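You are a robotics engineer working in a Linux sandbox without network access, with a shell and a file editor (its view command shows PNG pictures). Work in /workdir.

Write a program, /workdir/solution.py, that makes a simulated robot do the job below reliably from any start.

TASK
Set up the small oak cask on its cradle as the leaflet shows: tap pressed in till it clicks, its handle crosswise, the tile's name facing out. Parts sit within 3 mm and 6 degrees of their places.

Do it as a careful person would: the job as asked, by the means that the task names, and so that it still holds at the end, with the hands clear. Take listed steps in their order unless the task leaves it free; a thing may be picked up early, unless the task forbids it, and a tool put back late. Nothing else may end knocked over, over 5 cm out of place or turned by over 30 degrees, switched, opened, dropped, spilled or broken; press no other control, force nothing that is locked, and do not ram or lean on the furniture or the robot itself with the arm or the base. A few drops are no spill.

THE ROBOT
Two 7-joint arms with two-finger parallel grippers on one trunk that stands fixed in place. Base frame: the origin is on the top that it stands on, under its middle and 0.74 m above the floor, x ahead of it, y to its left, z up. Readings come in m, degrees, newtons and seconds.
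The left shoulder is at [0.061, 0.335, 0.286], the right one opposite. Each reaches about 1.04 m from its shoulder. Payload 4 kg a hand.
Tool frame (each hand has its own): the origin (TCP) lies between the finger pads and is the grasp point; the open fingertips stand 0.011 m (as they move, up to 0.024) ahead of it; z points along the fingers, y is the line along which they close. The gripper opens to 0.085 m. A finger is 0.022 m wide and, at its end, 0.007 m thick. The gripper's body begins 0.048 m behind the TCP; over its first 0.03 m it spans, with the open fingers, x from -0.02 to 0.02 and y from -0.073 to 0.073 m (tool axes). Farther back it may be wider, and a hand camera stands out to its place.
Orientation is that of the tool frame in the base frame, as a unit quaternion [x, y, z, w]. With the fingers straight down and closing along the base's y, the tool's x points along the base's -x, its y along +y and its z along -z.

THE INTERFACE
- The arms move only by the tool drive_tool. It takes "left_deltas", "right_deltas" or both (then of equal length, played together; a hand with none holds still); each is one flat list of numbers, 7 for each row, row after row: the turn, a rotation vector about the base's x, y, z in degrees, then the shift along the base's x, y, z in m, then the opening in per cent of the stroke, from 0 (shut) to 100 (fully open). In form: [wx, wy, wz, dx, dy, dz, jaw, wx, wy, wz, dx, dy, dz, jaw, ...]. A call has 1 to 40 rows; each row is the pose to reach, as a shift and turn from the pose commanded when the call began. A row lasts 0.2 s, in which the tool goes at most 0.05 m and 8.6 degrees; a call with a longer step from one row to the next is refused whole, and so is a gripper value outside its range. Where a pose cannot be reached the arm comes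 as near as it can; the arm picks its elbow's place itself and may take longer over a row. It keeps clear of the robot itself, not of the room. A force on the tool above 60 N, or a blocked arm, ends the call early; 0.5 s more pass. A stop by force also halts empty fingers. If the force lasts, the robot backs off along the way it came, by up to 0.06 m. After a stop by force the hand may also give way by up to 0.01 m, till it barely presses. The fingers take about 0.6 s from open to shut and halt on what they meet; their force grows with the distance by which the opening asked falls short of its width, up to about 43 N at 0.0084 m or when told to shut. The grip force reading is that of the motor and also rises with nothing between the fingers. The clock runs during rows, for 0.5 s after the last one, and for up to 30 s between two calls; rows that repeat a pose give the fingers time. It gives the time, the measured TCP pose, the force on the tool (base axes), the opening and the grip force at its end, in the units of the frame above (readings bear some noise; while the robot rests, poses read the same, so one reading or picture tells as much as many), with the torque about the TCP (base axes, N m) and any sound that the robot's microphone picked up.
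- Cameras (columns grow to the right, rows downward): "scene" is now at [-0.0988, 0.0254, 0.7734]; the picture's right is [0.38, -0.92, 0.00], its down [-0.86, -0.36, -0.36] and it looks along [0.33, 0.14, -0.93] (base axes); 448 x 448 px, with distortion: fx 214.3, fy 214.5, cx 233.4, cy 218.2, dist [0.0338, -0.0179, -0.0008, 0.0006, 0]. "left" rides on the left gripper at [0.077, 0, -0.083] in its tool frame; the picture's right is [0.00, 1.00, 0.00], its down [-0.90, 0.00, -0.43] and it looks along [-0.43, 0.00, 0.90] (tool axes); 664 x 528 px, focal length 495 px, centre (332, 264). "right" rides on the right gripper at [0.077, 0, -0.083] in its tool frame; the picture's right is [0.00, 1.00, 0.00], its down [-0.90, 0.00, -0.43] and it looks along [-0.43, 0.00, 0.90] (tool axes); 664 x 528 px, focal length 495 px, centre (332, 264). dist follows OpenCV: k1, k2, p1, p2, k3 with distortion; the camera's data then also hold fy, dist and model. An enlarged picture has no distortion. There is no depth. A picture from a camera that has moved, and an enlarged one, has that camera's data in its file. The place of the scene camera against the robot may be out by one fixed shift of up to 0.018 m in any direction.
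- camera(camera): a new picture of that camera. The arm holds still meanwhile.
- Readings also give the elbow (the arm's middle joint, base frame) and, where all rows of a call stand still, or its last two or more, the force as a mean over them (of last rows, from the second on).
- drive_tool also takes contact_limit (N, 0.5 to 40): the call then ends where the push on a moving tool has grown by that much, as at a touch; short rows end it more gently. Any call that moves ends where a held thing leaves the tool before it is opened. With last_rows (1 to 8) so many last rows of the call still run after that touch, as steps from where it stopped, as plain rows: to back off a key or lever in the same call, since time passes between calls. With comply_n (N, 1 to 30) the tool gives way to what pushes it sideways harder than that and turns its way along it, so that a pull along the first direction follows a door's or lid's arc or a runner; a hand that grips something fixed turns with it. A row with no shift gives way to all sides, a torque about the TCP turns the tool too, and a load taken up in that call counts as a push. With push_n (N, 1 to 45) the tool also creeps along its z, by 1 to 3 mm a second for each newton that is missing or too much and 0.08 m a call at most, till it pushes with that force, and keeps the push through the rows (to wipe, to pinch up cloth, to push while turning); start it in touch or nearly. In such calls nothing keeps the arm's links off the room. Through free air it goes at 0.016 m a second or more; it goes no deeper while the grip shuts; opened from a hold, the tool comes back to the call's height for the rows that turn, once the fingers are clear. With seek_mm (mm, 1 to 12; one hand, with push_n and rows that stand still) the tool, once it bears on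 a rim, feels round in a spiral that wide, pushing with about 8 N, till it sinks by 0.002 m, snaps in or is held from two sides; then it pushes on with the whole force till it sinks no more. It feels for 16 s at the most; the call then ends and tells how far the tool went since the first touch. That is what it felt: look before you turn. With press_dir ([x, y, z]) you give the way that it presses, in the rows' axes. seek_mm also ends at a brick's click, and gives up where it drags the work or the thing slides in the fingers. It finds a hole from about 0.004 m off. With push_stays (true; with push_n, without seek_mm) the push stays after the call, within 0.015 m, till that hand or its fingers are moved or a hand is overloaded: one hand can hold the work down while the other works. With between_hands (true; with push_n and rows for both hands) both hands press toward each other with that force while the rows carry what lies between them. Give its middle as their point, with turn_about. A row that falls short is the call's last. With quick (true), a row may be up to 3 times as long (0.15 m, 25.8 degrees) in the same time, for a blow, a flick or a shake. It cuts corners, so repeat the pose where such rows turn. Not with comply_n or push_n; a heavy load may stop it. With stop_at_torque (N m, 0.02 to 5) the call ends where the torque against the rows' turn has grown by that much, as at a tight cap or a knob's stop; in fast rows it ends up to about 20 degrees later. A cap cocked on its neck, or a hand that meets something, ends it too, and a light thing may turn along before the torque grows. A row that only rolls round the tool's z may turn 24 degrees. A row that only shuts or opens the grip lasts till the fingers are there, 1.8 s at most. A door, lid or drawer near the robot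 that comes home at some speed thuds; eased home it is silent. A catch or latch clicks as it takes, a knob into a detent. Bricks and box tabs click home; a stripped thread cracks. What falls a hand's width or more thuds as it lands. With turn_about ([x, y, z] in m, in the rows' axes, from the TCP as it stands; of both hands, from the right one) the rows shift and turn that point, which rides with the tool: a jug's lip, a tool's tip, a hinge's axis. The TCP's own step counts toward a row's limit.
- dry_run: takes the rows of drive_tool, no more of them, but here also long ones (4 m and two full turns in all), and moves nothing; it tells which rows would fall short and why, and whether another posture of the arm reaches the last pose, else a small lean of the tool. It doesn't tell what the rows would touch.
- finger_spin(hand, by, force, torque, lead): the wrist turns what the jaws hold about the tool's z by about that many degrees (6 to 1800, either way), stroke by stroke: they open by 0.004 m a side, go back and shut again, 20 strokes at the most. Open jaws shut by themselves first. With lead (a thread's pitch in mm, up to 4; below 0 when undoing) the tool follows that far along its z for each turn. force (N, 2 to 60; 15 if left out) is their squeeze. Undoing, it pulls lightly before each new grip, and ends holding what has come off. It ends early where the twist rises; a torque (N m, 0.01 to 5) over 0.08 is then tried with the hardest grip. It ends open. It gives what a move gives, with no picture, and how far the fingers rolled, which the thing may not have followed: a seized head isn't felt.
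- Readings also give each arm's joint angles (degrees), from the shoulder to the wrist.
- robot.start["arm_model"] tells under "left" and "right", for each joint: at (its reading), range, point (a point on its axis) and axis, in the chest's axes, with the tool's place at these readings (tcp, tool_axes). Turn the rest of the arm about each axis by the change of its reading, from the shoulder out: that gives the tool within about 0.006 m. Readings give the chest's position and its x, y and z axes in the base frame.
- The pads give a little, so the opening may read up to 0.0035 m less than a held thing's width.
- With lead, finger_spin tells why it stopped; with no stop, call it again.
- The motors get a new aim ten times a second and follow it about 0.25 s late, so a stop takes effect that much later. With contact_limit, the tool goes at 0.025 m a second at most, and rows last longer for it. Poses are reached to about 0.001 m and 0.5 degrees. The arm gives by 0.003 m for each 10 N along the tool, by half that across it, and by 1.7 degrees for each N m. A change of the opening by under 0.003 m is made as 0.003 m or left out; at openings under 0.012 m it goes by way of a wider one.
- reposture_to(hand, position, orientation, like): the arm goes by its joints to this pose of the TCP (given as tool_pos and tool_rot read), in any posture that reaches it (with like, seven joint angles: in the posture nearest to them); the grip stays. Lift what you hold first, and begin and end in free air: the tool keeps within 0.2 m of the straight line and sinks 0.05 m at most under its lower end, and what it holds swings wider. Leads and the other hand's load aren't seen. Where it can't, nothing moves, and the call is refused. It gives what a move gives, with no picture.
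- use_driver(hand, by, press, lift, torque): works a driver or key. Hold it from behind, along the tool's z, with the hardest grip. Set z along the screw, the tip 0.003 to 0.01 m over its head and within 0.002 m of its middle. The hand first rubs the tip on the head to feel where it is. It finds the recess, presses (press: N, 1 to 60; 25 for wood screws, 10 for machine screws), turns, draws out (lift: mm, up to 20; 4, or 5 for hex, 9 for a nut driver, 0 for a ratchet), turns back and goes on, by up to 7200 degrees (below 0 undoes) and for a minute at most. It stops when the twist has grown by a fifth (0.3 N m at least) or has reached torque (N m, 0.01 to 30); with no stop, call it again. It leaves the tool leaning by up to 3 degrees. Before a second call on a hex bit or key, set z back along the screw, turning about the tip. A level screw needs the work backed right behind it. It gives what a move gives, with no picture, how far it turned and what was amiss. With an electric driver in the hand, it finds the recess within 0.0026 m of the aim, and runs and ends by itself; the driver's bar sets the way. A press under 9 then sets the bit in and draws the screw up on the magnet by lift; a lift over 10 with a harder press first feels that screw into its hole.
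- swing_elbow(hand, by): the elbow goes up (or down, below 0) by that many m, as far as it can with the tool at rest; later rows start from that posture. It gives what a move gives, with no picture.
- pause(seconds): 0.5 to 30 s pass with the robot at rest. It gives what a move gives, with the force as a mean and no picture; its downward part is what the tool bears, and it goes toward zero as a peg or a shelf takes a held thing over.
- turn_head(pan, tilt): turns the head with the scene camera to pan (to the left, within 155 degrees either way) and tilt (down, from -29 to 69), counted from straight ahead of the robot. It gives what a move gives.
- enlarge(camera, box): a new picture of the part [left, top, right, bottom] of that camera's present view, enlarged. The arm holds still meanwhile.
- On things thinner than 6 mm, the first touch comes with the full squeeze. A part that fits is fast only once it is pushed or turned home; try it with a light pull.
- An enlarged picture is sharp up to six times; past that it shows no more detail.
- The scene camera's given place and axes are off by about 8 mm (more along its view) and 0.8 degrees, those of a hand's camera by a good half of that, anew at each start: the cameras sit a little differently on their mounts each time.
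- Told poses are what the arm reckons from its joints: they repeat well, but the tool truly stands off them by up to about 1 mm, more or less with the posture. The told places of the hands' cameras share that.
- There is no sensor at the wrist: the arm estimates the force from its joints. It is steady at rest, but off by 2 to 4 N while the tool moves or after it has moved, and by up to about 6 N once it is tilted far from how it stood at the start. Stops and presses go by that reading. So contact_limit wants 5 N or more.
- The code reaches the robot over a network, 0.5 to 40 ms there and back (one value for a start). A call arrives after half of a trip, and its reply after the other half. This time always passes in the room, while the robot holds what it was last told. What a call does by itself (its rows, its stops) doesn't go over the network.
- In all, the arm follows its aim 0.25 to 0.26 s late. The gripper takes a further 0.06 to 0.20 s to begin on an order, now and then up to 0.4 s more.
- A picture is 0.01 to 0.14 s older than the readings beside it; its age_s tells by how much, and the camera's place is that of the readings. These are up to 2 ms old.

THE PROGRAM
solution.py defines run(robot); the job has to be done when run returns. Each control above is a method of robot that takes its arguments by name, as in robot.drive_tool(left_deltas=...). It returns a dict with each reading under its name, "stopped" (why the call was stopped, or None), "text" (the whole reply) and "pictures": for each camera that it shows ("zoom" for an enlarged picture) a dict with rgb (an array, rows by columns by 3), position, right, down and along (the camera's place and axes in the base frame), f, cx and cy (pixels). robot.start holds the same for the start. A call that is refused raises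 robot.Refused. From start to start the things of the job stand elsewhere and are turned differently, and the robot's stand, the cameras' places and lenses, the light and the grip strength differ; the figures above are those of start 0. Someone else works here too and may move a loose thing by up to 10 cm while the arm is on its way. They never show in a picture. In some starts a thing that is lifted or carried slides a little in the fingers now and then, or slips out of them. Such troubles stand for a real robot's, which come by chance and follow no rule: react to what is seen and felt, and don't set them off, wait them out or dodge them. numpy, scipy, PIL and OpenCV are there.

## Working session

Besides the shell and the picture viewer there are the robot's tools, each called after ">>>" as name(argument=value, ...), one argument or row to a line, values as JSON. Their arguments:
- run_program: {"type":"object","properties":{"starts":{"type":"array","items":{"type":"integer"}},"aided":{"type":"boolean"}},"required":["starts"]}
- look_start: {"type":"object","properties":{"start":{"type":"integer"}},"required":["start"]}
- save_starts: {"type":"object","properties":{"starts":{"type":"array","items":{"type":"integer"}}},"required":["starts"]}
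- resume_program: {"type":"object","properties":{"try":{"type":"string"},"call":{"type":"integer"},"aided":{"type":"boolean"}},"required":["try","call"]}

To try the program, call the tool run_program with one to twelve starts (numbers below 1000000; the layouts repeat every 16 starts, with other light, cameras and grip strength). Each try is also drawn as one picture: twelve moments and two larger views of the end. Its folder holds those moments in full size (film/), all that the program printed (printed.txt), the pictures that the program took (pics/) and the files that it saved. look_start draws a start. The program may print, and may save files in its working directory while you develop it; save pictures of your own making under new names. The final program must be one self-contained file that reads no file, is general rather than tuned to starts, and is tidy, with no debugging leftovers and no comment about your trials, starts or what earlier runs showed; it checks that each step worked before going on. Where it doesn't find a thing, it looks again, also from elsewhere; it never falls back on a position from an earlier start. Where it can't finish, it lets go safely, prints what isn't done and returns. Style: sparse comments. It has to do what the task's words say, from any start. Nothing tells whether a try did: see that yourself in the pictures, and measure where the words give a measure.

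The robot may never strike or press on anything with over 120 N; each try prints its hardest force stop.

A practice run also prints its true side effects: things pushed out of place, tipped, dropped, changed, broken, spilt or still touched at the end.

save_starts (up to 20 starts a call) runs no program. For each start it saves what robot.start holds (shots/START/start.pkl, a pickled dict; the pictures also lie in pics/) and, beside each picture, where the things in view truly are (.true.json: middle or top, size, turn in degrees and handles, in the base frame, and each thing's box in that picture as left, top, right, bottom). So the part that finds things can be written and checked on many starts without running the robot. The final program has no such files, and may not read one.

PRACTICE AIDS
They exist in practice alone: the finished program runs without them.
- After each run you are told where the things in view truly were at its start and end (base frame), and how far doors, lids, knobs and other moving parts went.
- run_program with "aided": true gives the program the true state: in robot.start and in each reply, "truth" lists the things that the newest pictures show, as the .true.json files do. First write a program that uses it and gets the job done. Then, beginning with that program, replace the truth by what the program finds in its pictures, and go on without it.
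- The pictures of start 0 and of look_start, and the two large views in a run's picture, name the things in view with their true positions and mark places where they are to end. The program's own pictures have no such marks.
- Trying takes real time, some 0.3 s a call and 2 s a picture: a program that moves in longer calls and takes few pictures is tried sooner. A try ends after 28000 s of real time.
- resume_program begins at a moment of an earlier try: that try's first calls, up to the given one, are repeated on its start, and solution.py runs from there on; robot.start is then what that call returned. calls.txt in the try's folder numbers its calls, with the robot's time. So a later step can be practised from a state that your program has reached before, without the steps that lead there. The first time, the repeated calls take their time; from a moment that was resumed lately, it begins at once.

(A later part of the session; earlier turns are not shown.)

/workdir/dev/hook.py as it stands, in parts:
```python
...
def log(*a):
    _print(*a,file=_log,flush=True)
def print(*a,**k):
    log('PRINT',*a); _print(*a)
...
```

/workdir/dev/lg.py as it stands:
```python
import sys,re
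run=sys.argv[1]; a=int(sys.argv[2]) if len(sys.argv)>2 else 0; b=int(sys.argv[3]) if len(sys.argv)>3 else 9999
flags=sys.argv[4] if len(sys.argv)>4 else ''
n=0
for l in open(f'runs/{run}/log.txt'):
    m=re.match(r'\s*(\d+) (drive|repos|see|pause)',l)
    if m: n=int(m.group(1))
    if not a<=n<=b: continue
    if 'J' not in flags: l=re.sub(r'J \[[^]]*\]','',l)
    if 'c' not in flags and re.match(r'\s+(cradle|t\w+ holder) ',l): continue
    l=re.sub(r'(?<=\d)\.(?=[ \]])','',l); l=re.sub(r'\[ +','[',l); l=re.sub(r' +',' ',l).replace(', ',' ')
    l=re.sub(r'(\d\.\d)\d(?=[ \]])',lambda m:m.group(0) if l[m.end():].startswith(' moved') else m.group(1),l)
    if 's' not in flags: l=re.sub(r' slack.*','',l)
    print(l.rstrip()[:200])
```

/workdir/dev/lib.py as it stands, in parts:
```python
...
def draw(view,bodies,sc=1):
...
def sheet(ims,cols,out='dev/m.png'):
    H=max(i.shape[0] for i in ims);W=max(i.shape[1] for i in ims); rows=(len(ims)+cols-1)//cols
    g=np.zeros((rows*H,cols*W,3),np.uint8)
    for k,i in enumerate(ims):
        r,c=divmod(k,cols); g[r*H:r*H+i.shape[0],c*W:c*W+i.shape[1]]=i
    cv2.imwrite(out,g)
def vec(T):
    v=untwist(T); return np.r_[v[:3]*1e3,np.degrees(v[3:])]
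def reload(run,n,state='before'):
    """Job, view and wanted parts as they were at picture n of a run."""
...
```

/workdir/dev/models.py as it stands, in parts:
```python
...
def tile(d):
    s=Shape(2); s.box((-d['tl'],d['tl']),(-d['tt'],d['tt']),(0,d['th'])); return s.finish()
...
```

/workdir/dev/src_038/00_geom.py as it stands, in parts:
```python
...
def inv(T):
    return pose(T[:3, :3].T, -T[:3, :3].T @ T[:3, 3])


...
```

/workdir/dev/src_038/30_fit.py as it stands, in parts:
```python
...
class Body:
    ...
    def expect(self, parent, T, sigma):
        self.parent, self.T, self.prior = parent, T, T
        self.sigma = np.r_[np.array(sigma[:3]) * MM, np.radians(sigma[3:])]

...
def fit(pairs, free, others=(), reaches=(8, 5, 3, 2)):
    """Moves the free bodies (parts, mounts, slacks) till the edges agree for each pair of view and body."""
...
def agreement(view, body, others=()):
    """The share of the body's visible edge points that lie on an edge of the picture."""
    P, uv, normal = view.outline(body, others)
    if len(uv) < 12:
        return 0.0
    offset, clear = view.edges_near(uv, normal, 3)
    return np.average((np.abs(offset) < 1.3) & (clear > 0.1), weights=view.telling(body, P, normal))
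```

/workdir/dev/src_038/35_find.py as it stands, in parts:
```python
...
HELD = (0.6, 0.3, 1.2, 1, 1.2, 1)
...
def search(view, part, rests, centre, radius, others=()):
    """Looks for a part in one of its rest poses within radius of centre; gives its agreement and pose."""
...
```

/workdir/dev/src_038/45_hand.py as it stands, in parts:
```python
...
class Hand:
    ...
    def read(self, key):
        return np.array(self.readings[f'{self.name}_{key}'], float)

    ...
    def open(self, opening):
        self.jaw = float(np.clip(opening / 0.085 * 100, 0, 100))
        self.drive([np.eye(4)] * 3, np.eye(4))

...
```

View /workdir/dev/m.png

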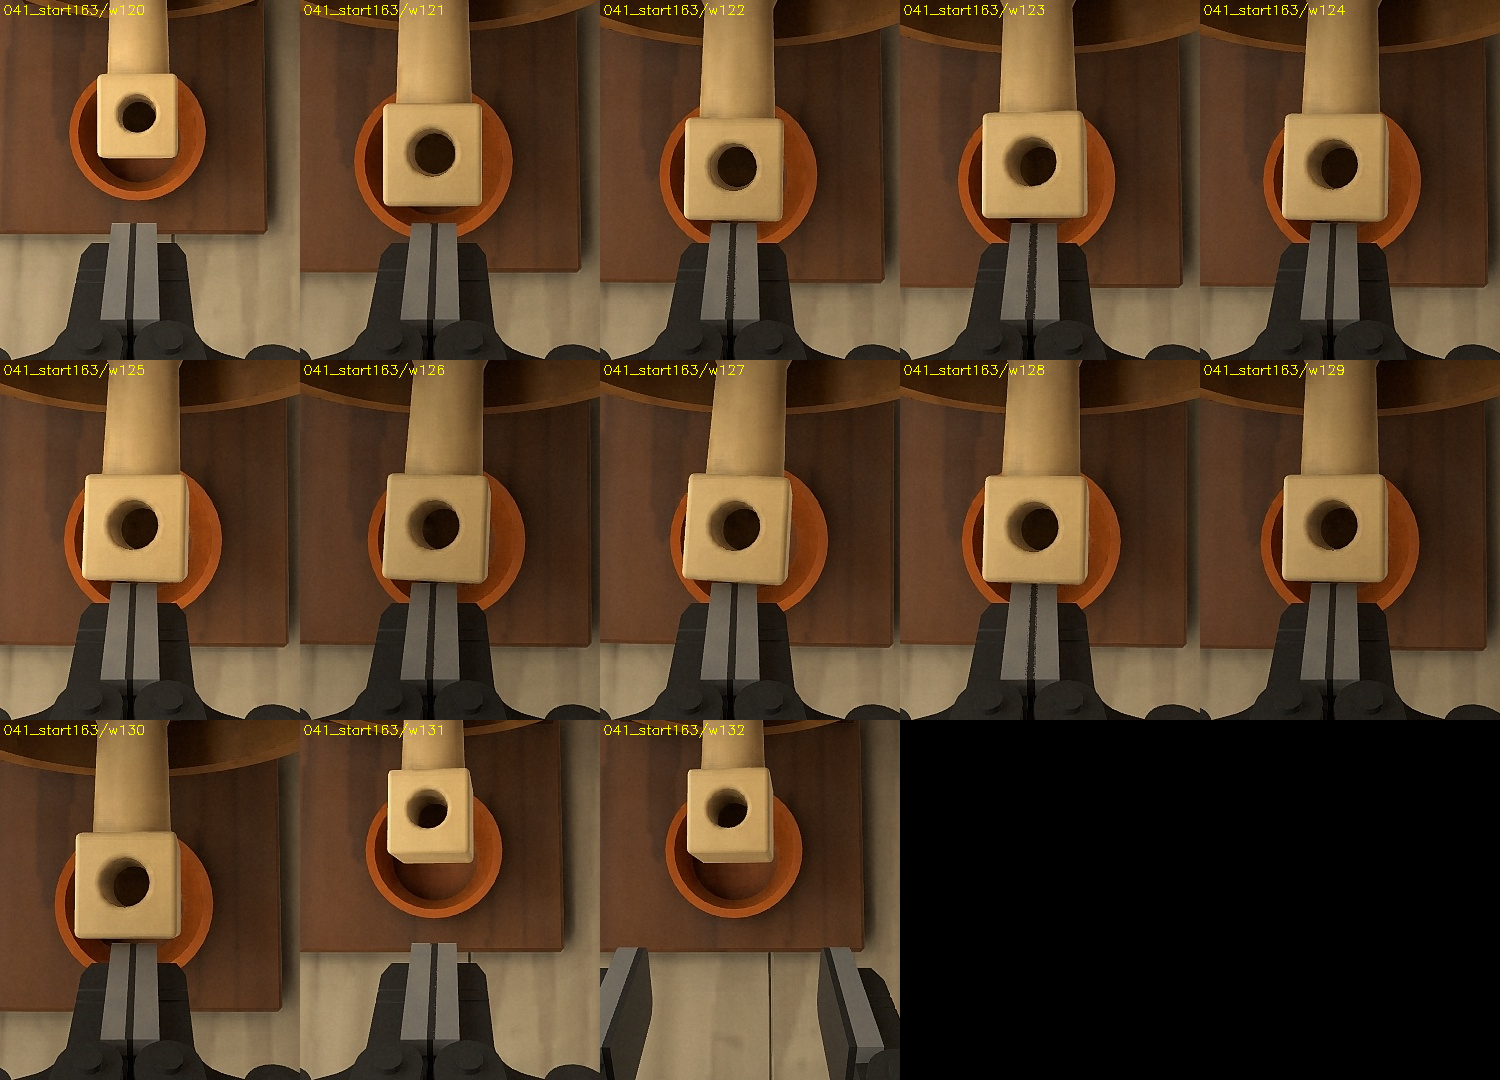

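```bash
cd /workdir && cat > dev/t42.py <<'E'
import glob,re,sys
import numpy as np
for f in sorted(glob.glob(f'runs/{sys.argv[1]}/log.txt')):
    L=open(f).read().split('\n'); out=[]; sec=False
    for i,l in enumerate(L):
        if l.startswith('== '): 
            if l.startswith('== centre_cask'): sec=True
            elif not l.startswith('== inspect'): sec=False
        if sec and l.startswith('      cask') and 'seat' in l:
            y=float(l.split('seat [')[1].split()[1])
            nxt=[x for x in L[i+1:i+4] if 'drive l' in x]
            if len(nxt)==3 and all(' w 0.0' in x for x in nxt):
                P=[np.array(re.search(r'\[([^\]]*)\]',x).group(1).split(),float) for x in nxt]; F=[np.array(eval(re.search(r'F (\[[^\]]*\])',x).group(1))) for x in nxt]
                out.append('(%.1f dy%.1f dz%.1f F%.0f)'%(y,P[1][1]-P[0][1],P[1][2]-P[0][2],F[1][1]-F[0][1]))
            else: out.append('%.1f'%y)
    if any('(' in o for o in out): print(f.split('/')[1],' '.join(out))
E
python3 dev/t42.py '0[23][0-9]*'; python3 dev/lg.py 039_start152 19 75 c | cut -c1-150
```

```text
020_start35 2.4 (2.9 dy-6.2 dz1.2 F5) 2.2 (2.5 dy-5.2 dz0.4 F4) 2.2 (2.4 dy-5.9 dz0.2 F4) 2.1 (2.4 dy-5.3 dz-0.1 F6)
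020_start36 2.9 (3.8 dy-7.0 dz0.3 F4) 2.1 (3.0 dy-5.8 dz0.3 F4) 2.0 (2.2 dy-6.2 dz0.1 F2) 1.8 (2.3 dy-5.9 dz0.1 F3)
020_start37 2.2 (2.4 dy-4.5 dz-0.2 F4) 2.2 (2.3 dy-5.7 dz0.1 F4) 2.2 (2.4 dy-5.6 dz1.2 F4) 2.1 (2.2 dy-5.8 dz-0.4 F4)
020_start38 2.2 (2.8 dy-5.6 dz-0.1 F2) 2.3 (2.6 dy-6.4 dz0.0 F6) 2.3 (2.6 dy-5.9 dz-0.3 F7) 2.2 (2.5 dy-6.0 dz0.3 F3)
022_start42 2.2 (2.5 dy-5.7 dz0.0 F5) 2.2 (2.5 dy-5.3 dz-0.2 F6) 2.2 (2.5 dy-5.6 dz0.8 F4) 2.1 (2.4 dy-5.6 dz-0.1 F6)
022_start43 2.9 (3.0 dy-6.3 dz0.0 F5) 2.4 (2.6 dy-6.2 dz1.3 F5) 2.3 (3.1 dy-5.3 dz-0.8 F4) 2.4 (2.9 dy-6.0 dz0.4 F4)
022_start44 3.4 (3.8 dy-7.0 dz-0.2 F4) 2.6 (3.5 dy-7.0 dz0.4 F4) 1.9 (2.6 dy-5.6 dz0.1 F4) 1.9 (2.3 dy-5.5 dz0.0 F4)
022_start45 3.6 (4.4 dy-8.1 dz-0.1 F4) 1.7 (2.0 dy-6.0 dz-0.2 F2) 1.7 (1.8 dy-5.8 dz-0.7 F2) 1.7 (1.9 dy-5.8 dz-0.1 F3)
022_start48 2.5 (2.6 dy-6.7 dz-0.4 F4) 1.8 (2.3 dy-5.1 dz0.0 F2) 1.8 (1.7 dy-5.4 dz0.2 F4) 1.7 (1.7 dy-5.0 dz1.2 F3)
022_start50 1.8 (2.0 dy-5.6 dz-0.1 F3) 1.8 (1.9 dy-4.7 dz0.3 F4) 1.7 (1.9 dy-5.4 dz0.0 F1) 1.8 (1.9 dy-5.2 dz0.4 F4)
028_start46 2.2 (3.0 dy-7.0 dz0.3 F4) 1.5 (1.4 dy-5.3 dz0.7 F5) 1.4 (1.3 dy-5.6 dz-0.3 F3) 1.4 (1.4 dy-5.8 dz-0.1 F3) 1.5 (1.3 dy-5.8 dz0.1 F4) 1.4 (1.9 dy-5.7 dz-0.1 F2) 1.4 (1.3 dy-5.5 dz0.1 F4) 1.3 (1.2 dy-5.9 dz0.4 F4) 1.2 0.1 (0.5 dy-5.7 dz-0.1 F4) -0.0 -0.1
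028_start58 2.6 (3.1 dy-6.2 dz-0.2 F6) 2.5 (3.0 dy-5.4 dz0.2 F3) 2.5 (3.3 dy-6.4 dz0.0 F4) 2.3 (2.7 dy-5.4 dz-0.1 F4) 2.2 (2.6 dy-5.8 dz-0.5 F3) 2.2 (2.4 dy-6.0 dz0.8 F5) 2.0 (2.2 dy-5.2 dz-0.1 F4) 1.9 (2.4 dy-5.3 dz0.1 F5) 2.0 -0.2 (-0.1 dy-5.9 dz-0.2 F5) -0.4 (-0.1 dy-5.1 dz0.3 F6) -0.4 (-0.2 dy-5.8 dz0.1 F4) -0.5 (-0.3 dy-5.7 dz-0.3 F3) -0.1 -0.4 (-0.2 dy-5.3 dz0.3 F2) -0.5 (-0.4 dy-5.6 dz0.0 F3) -0.6 (-0.3 dy-6.3 dz0.0 F3) -0.6 (-0.3 dy-5.8 dz0.1 F-0) -0.6 0.0 (0.1 dy-5.7 dz0.5 F6) -0.1 -0.1
028_start59 3.6 (3.8 dy-7.0 dz-0.2 F6) 3.0 (3.0 dy-6.6 dz-0.1 F4) 2.4 (2.5 dy-6.5 dz0.6 F4) 2.4 (2.6 dy-5.6 dz-0.1 F4) 2.5 (3.5 dy-6.4 dz0.4 F4) 2.5 (2.5 dy-6.1 dz0.2 F5) 2.2 (2.2 dy-6.7 dz0.8 F4) 2.1 (3.0 dy-6.1 dz-0.3 F6) 2.1 -0.1 (0.1 dy-5.6 dz-0.1 F4) -0.2 (0.0 dy-6.6 dz0.0 F4) -0.2 (-0.1 dy-6.6 dz0.9 F4) -0.3 (-0.1 dy-6.4 dz0.2 F3) -0.1 -0.2 (-0.1 dy-6.0 dz0.1 F2) -0.3 (-0.1 dy-5.8 dz-0.3 F3) -0.3 (-0.2 dy-6.1 dz0.0 F2) -0.4 (-0.2 dy-5.1 dz0.3 F3) -0.1 -0.2 (-0.1 dy-6.1 dz-0.1 F3) -0.3 (-0.1 dy-6.4 dz0.1 F1) -0.3 (-0.1 dy-5.4 dz0.0 F3) -0.4 (-0.2 dy-5.0 dz-0.1 F3) -0.1 -0.2 (-0.1 dy-6.1 dz0.0 F2) -0.3 (-0.1 dy-5.5 dz0.5 F2) -0.3 (-0.1 dy-6.1 dz0.1 F2) -0.4 (-0.2 dy-6.8 dz-0.1 F3) -0.1
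028_start60 2.5 (2.9 dy-6.2 dz0.3 F4) 1.9 (2.0 dy-5.1 dz-0.1 F3) 1.8 (1.9 dy-5.1 dz0.2 F3) 1.8 (2.0 dy-5.3 dz0.0 F4) 1.8 (2.0 dy-5.1 dz-0.1 F3) 1.7 (2.1 dy-5.5 dz0.2 F4) 1.7 (1.7 dy-5.5 dz-0.1 F4) 1.4 (1.8 dy-5.7 dz-0.2 F0) 2.1 -0.7 (-0.5 dy-4.9 dz-0.2 F0) -0.7 (0.3 dy-5.3 dz0.0 F3) -0.7 (-0.6 dy-5.3 dz0.3 F3) -0.8 (-0.7 dy-5.6 dz0.0 F2) -0.3 -0.5 (-0.4 dy-5.4 dz0.2 F1) -0.6 (-0.4 dy-5.6 dz-0.2 F2) -0.5 (-0.5 dy-5.2 dz-0.1 F1) -0.6 (-0.4 dy-5.5 dz0.0 F1) -0.3 -0.3 -0.3
028_start61 2.3 (2.8 dy-6.0 dz-1.3 F4) 2.3 (2.9 dy-6.0 dz0.3 F3) 2.4 (3.3 dy-6.2 dz0.3 F4) 2.3 (2.8 dy-5.9 dz0.3 F3) 6.1 (6.9 dy-9.5 dz-0.4 F5) 3.6 (4.5 dy-7.1 dz-0.5 F5) 3.1 (4.1 dy-6.0 dz0.9 F6) 3.0 (3.9 dy-6.9 dz0.1 F6) 3.4 -0.7 (-0.5 dy-6.3 dz0.7 F5) -1.0 (-0.8 dy-6.4 dz0.6 F5) -1.6 (-1.2 dy-5.1 dz0.2 F5) -1.6 (-0.9 dy-5.8 dz-0.4 F4) -1.3 -0.4 (-0.2 dy-5.9 dz0.4 F4) -0.4 (-0.1 dy-5.8 dz0.0 F3) -0.4 (-0.0 dy-5.8 dz0.1 F3) -0.5 (-0.3 dy-6.1 dz-0.2 F4) -0.2 -0.3 (-0.1 dy-6.2 dz-0.4 F4) -0.4 (-0.1 dy-5.8 dz0.4 F4) -0.3 (-0.2 dy-5.4 dz-1.4 F3) -0.3 (-0.2 dy-6.4 dz-0.3 F3) -0.2 -0.2 (0.0 dy-5.8 dz0.0 F3) -0.3 (-0.1 dy-6.1 dz0.0 F3) -0.3 (-0.2 dy-6.0 dz-0.2 F4) -0.3 (-0.1 dy-5.7 dz-0.1 F4) -0.1
028_start62 2.8 (2.9 dy-6.7 dz0.1 F6) 2.5 (2.7 dy-5.5 dz0.1 F5) 2.5 (2.5 dy-6.1 dz-0.3 F5) 2.2 (2.2 dy-6.3 dz-0.4 F5) 1.9 (2.0 dy-5.8 dz-0.1 F4) 1.8 (2.0 dy-5.9 dz-0.2 F2) 1.8 (1.7 dy-6.0 dz-0.8 F3) 1.7 (1.7 dy-5.9 dz0.2 F4) 1.6 0.1 (-0.1 dy-5.1 dz0.2 F3) 0.1 (-0.0 dy-5.8 dz0.2 F4) -0.0 (0.0 dy-5.6 dz0.0 F2) -0.1 (-0.1 dy-5.5 dz0.0 F4) -0.2 0.1 (-0.0 dy-4.9 dz0.0 F3) 0.1 (-0.1 dy-4.8 dz-0.2 F1) 0.0 (-0.0 dy-6.2 dz0.2 F2) -0.0 (-0.1 dy-5.8 dz0.2 F2) -0.2 0.2 (0.1 dy-5.4 dz0.0 F3) 0.1 (-0.1 dy-5.2 dz0.3 F4) 0.0 -0.1
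028_start63 3.0 (3.0 dy-6.1 dz0.5 F4) 2.6 (3.2 dy-6.2 dz0.0 F3) 2.3 (3.0 dy-5.2 dz0.1 F5) 2.3 (2.7 dy-5.7 dz-0.1 F3) 2.3 (2.7 dy-6.2 dz0.5 F5) 2.0 (2.7 dy-5.8 dz0.3 F5) 1.9 (2.5 dy-4.9 dz0.2 F4) 1.9 (2.3 dy-5.1 dz-0.2 F2) 2.3 -0.4 (0.3 dy-6.1 dz0.2 F4) -0.5 (0.3 dy-4.9 dz-0.5 F3) -0.6 (0.2 dy-5.3 dz0.1 F4) -0.7 (-0.0 dy-4.9 dz0.5 F2) -0.1 -0.7 (-0.1 dy-5.0 dz-0.4 F3) -0.8 (0.0 dy-5.5 dz-0.4 F4) -0.8 (-0.1 dy-5.3 dz0.2 F3) -0.8 (-0.1 dy-4.7 dz0.1 F3) -0.2 -0.7 (-0.5 dy-5.4 dz0.1 F4) -0.7 (0.1 dy-5.9 dz0.4 F5) -0.8 -0.9
028_start65 1.5 (2.1 dy-5.6 dz0.1 F4) 1.5 (2.2 dy-5.5 dz-0.4 F3) 1.5 (2.1 dy-4.6 dz-0.1 F4) 1.4 (2.0 dy-5.0 dz0.3 F3) 1.4 (2.0 dy-4.5 dz0.6 F4) 1.4 (1.9 dy-5.2 dz0.1 F5) 1.3 (1.9 dy-5.5 dz0.3 F4) 1.3 (1.9 dy-5.4 dz0.2 F4) 2.1 -0.8 (0.1 dy-5.5 dz0.2 F4) -0.9 -0.8
028_start71 3.0 (3.2 dy-6.0 dz0.3 F5) 2.0 (2.1 dy-5.5 dz0.2 F6) 1.8 (1.9 dy-5.4 dz-0.1 F5) 1.8 (1.8 dy-5.7 dz0.1 F4) 1.1 1.0
028_start72 2.5 (3.4 dy-6.6 dz-0.6 F5) 1.8 (1.9 dy-5.6 dz0.9 F4) 1.7 (1.7 dy-5.3 dz-0.1 F2) 1.7 (2.0 dy-5.6 dz-0.2 F4) 1.6 (1.7 dy-5.4 dz0.1 F4) 1.5 (1.7 dy-5.3 dz-0.3 F3) 1.5 (1.8 dy-5.2 dz-0.1 F3) 1.4 (1.5 dy-4.8 dz0.0 F4) 1.4 -0.0 (-0.0 dy-5.6 dz0.4 F5) -0.1 (-0.1 dy-5.4 dz0.2 F3) -0.2 (-0.2 dy-5.4 dz-0.6 F3) -0.2 (-0.2 dy-5.3 dz-0.1 F4) -0.2 -0.0 -0.1
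038_start147 1.7 (1.9 dy-6.7 dz0.4 F4) 0.7 0.7 0.6
039_start157 -2.9 (-3.1 dy7.8 dz1.8 F-6) -2.9 (-3.1 dy7.8 dz1.4 F-5) -2.9 (-3.1 dy6.4 dz1.8 F-5) -2.9 (-3.2 dy6.5 dz2.0 F-6) -3.2 (-3.1 dy6.6 dz1.9 F-5) -2.8 (-3.0 dy6.4 dz1.6 F-5) -2.8 (-3.0 dy6.8 dz1.4 F-5) -2.7 (-3.0 dy6.8 dz1.7 F-4) -2.7 (-2.9 dy6.6 dz1.5 F-4) -2.7 (-2.9 dy7.0 dz1.6 F-4) -2.6 (-2.8 dy7.3 dz1.6 F-5) -2.5 (-2.7 dy5.9 dz0.4 F-3) -2.3 (-2.6 dy6.5 dz1.7 F-4) -2.4 (-2.6 dy6.7 dz2.0 F-5) -2.4 (-2.6 dy5.9 dz0.9 F-6) -2.4 -2.5 (-2.6 dy6.0 dz0.8 F-3) -2.3 -2.4
 19 drive r [186.4 -206.2 290 ] F [-0.9 -1.1 -0.1] [-0.3 -0.2 -1.4] w 85.3 g 0.0
 20 repos r [136.8 -164.7 290.1] F [-1.0 -1.0 0.0] [-1.7 -0.6 -0.9] w 85.3 g 0.0
 21 drive r [136.6 -164.2 95.1] F [-0.9 -1.1 -0.1] [-0.9 0.3 1.9] w 85.3 g 0.0
22 see r
 tile holder 1.00 moved [-0.8 0.3 -0 0 -0 -0.0]
 tile 0.98 moved [-0.8 0.5 0.0 0.5 0.1 0 ] seat [-0.1 0.0 0.3 0.0 0.0 0.0]
 23 drive r [133.8 -172.6 82.1] F [-0.7 -1.2 0.0] [-0.7 1.6 2.6] w 28.1 g 0.1
 24 drive r [128.7 -190 51.1] F [-0.9 -1.1 0.0] [-1.1 1.2 0.5] w 28.1 g 0.1
25 see r
 tile holder 0.88 moved [-0.1 0.1 0 0 -0 0.0]
 tile 0.92 moved [0.1 0.0 0.1 -0.0 -0.0 0.0] seat [0.2 0.0 0.4 0.0 -0.0 0.0]
 26 drive r [128.8 -189.8 51.1] F [-0.7 -1.3 0.1] [-1.0 1.3 0.5] w 7.9 g 42.9
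 27 drive r [128.7 -189.3 76.3] F [-1.0 -1.3 0.1] [-1.5 0.8 -2.0] w 7.9 g 43.0
== set_in tile 27
 28 drive r [323.2 72 90.3] F [-0.8 -1.2 -0.1] [0.3 0.5 0.2] w 7.9 g 42.5
29 see r
 cradle 0.82 moved [-0.1 0 0 0.0 -0.0 0.0]
 tile 0.85 moved [4.8 -0.0 -0.5 -0.1 -8.0 -0.5] inhand [22.3 -0.2 30.2]
 30 drive r [323.4 72.2 68.6] F [-0.8 -1.0 0.0] [-1.4 -0.8 1.9] w 7.9 g 42.7
31 see r
 cradle 0.70 moved [0.1 0.6 0 0 -0.0 -0.1]
 tile 0.82 moved [0.1 -0.0 0.0 0.1 -0.1 -0.0] inhand [22.3 -0.1 30.4]
 32 drive r [323.8 72.1 63.4] F [-0.9 -1.3 0.0] [-1.2 -1.5 2.1] w 7.9 g 42.6
 33 drive r [323.6 73.3 59 ] F [-0.7 -1.2 0.0] [-1.7 -4.0 10.2] w 7.9 g 43.1
 34 drive r [323.9 72.8 58.1] F [-0.6 -1.2 0.1] [-2.0 -6.6 17.4] w 7.9 g 43.6
 35 drive r [323.2 72.6 68.5] F [-0.8 -1.4 -0.1] [0.0 -1.8 -1.3] w 7.9 g 42.8
36 see r
 cradle 0.67 moved [-0.0 -0.5 -0 -0 0 0.2]
 tile 0.77 moved [-0.0 -0.0 0.2 -0.0 -0.0 -0.0] inhand [22.3 -0.2 30.3]
 37 drive r [323.3 72.5 63.3] F [-0.8 -1.1 0.1] [-1.1 0.4 1.2] w 7.9 g 43.0
 38 drive r [323.8 72.5 57.4] F [-0.9 -1.3 0.1] [-1.8 -2.6 7.6] w 7.9 g 42.7
 39 drive r [324.3 73.1 57.2] F [-0.8 -1.1 0.0] [-2.4 -2.6 14.3] w 7.9 g 42.5
 40 drive r [323.3 72.8 67.7] F [-0.7 -1.1 0.0] [-1.9 1.5 -1.2] w 7.9 g 42.4
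41 see r
 cradle 0.75 moved [0.1 0.7 0 -0 0 0.1 ]
 tile 0.82 moved [0.0 -0.0 0.2 0.0 0.0 0.0] inhand [22.4 -0.1 30.2]
 42 drive r [323.2 75.7 62.9] F [-0.8 -1.1 0.0] [-0.7 0.8 2.5] w 7.9 g 42.8
 43 drive r [324.2 75.2 58.8] F [-0.7 -1.2 0.2] [-0.9 -5.9 12.4] w 7.9 g 42.7
 44 drive r [322.9 74 67.8] F [-0.6 -1.2 0.0] [-0.7 -1.0 -2.0] w 7.9 g 42.1
45 see r
 cradle 0.79 moved [-0.2 0.0 0 -0 0 -0 ]
 tile 0.76 moved [-0.0 0.2 -0.1 0.7 0.0 0.7] inhand [22.2 -0.2 30.4]
 46 drive r [322.7 71.7 62.9] F [-0.7 -1.2 0.1] [-0.9 0.2 1.2] w 7.9 g 43.4
 47 drive r [322.9 71.4 57.4] F [-0.6 -1.1 0.1] [-1.0 -1.3 8.5] w 7.9 g 43.0
 48 drive r [322.7 71.6 57.4] F [-0.6 -1.2 0.0] [-1.4 -2.6 15.9] w 7.9 g 42.5
 49 drive r [322.1 73.9 67.8] F [-0.8 -1.2 0.0] [-1.5 -1.7 -2.0] w 7.9 g 42.7
50 see r
 cradle 0.69 moved [0.2 0.2 -0 -0 0.0 -0.0]
 tile 0.73 moved [-0.1 -0.0 0.1 0.0 -0.1 -0.5] inhand [22.2 -0.4 30.4]
 51 drive r [322.4 73.8 62.9] F [-0.7 -1.2 0.1] [-0.2 0.4 1.3] w 7.9 g 43.0
 52 drive r [322.9 73.7 57.5] F [-0.8 -1.0 0.0] [0.8 -4.4 6.4] w 7.9 g 42.6
 53 drive r [323.2 73.8 57.5] F [-0.6 -1.1 -0.2] [-1.2 -6.9 15.3] w 7.9 g 42.6
 54 drive r [323 73.9 67.4] F [-0.7 -1.1 0.1] [-2.5 0.1 -2.0] w 7.9 g 42.7
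55 see r
 cradle 0.77 moved [-0.1 1.0 -0 -0 0.0 0.0]
 tile 0.77 moved [0.2 0.2 -0 0.1 0.0 0.0] inhand [22.2 -0.5 30.3]
 56 drive r [324 75.1 63.5] F [-0.5 -1.1 0.1] [-2.3 -0.7 1.6] w 7.9 g 43.0
 57 drive r [324.4 74.5 57.5] F [-0.8 -1.0 0.1] [-2.2 -3.8 10.6] w 7.9 g 42.8
 58 drive r [324.5 74.3 57.4] F [-0.6 -1.2 0.1] [-2.6 -5.8 16.1] w 7.9 g 42.1
 59 drive r [323.2 75.8 67.9] F [-0.8 -1.1 0.0] [-1.0 0.1 -0.8] w 7.9 g 42.8
60 see r
 cradle 0.78 moved [0.4 0.2 -0 -0 0 0.0]
 tile 0.80 moved [0.2 0.0 0.0 0.3 -0.0 0.5] inhand [22.6 -0.4 30.0]
 61 drive r [323.2 79.3 63.4] F [-0.7 -1.2 0.1] [-1.4 -3.5 3.7] w 7.9 g 43.0
 62 drive r [324.6 78.6 59.7] F [-0.6 -1.1 0.2] [-3.9 -8.9 16.3] w 7.9 g 42.7
 63 drive r [322.9 75.1 68 ] F [-0.7 -1.2 0.1] [-2.0 0.7 -2.1] w 7.9 g 43.1
64 see r
 cradle 0.69 moved [0.3 1.2 0 -0.0 0 0.1]
 tile 0.83 moved [-4.4 -0.4 0.7 -0.6 8.2 0.2] inhand [18.3 -0.0 32.2]
 65 drive r [323.3 72.1 62.5] F [-0.7 -1.1 0.1] [-1.2 -1.1 0.2] w 7.9 g 43.0
 66 drive r [323.2 72.5 60.7] F [-0.6 -1.2 0.1] [-2.7 -2.4 15.4] w 7.9 g 42.3
 67 drive r [324 75.8 90.7] F [-0.6 -1.1 0.1] [-1.4 -0.6 -1.0] w 7.9 g 42.1
!! TROUBLE in set_in the tile did not go in
!! TROUBLE in fit_part the tile did not go in
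PRINT Trying again: the tile did not go in.
== recover 67
 68 drive r [316.9 60.3 289.1] F [-0.7 -1.3 0.0] [-0.4 0.2 0.2] w 7.9 g 42.9
 69 repos r [399.6 -250.2 300.2] F [-0.7 -1.2 0.0] [-0.8 -0.1 0.6] w 7.9 g 42.4
== fit_part tile 69
 70 repos r [315.5 58 290 ] F [-0.7 -1.2 0.2] [-1.8 -1.1 -0.3] w 7.9 g 42.5
 71 drive r [325.5 77.7 116.4] F [-0.7 -1.1 0.0] [-0.1 -1.8 0.8] w 7.9 g 42.9
== set_in tile 71
 72 drive r [324.6 75.8 91.4] F [-0.5 -1.0 0.0] [-0.4 -0.3 -0.3] w 7.9 g 42.8
73 see r
 cradle 0.77 moved [0.3 0.4 0 -0 -0.0 -0.0]
 tile 0.73 moved [-0.2 -1.3 0.2 -0.4 0.1 0.1] inhand [17.9 0.3 32.6]
 74 drive r [323.5 76.5 67.8] F [-0.5 -1.3 0.2] [-0.8 -0.7 1.0] w 7.9 g 42.7
75 see r
 cradle 0.64 moved [-0.2 -0.2 0 -0 0 0.0]
 tile 0.81 moved [0.7 0.1 0.3 -0.0 -0.1 -0.0] inhand [18.2 0.3 32.3]
```

```bash
cd /workdir && cat > dev/t43.py <<'E'
exec(open('dev/lib.py').read())
ims=[]
j,v,w=reload('039_start152',29); T0=j.tile.T; print(vec(T0))
for n in (29,31,64,75):
    j,v,w=reload('039_start152',n,'after'); t=j.tile
    a=agreement(v,t,j.parts); ims.append(draw(v,[t],2)[200:1056,330:1000]); Ta=t.T
    t.expect(j.right,T0,HELD); fit([(v,t)],[t],j.parts,(4,3,2)); print(n,a,vec(inv(T0)@Ta),agreement(v,t,j.parts),vec(inv(T0)@t.T))
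    ims.append(draw(v,[t],2)[200:1056,330:1000])
sheet([cv2.resize(i,None,fx=0.7,fy=0.7) for i in ims[0::2]+ims[1::2]],4)
E
python3 dev/t43.py
```

```text
[ 17.73   0.01  32.93 173.85   0.14 -46.63]
29 0.84816667470875 [ 5.36  0.23  0.02 -0.19 -8.05 -0.59] 0.6482051132936594 [ 0.27 -0.04  0.16 -0.02  0.05  0.16]
31 0.8169909837159061 [ 5.23  0.21 -0.11 -0.16 -8.14 -0.56] 0.6793433581373011 [ 0.29 -0.03  0.17 -0.    0.07  0.15]
64 0.8321564993381322 [ 0.9   0.03  0.27  0.47 -0.02  0.7 ] 0.6845132620815414 [ 0.13 -0.23  0.09 -0.02  0.08  0.55]
75 0.8140695898496036 [ 0.73 -0.33  0.23 -0.05  0.05  0.76] 0.7501810797971352 [ 0.59 -0.05  0.22  0.01  0.07  0.22]
```

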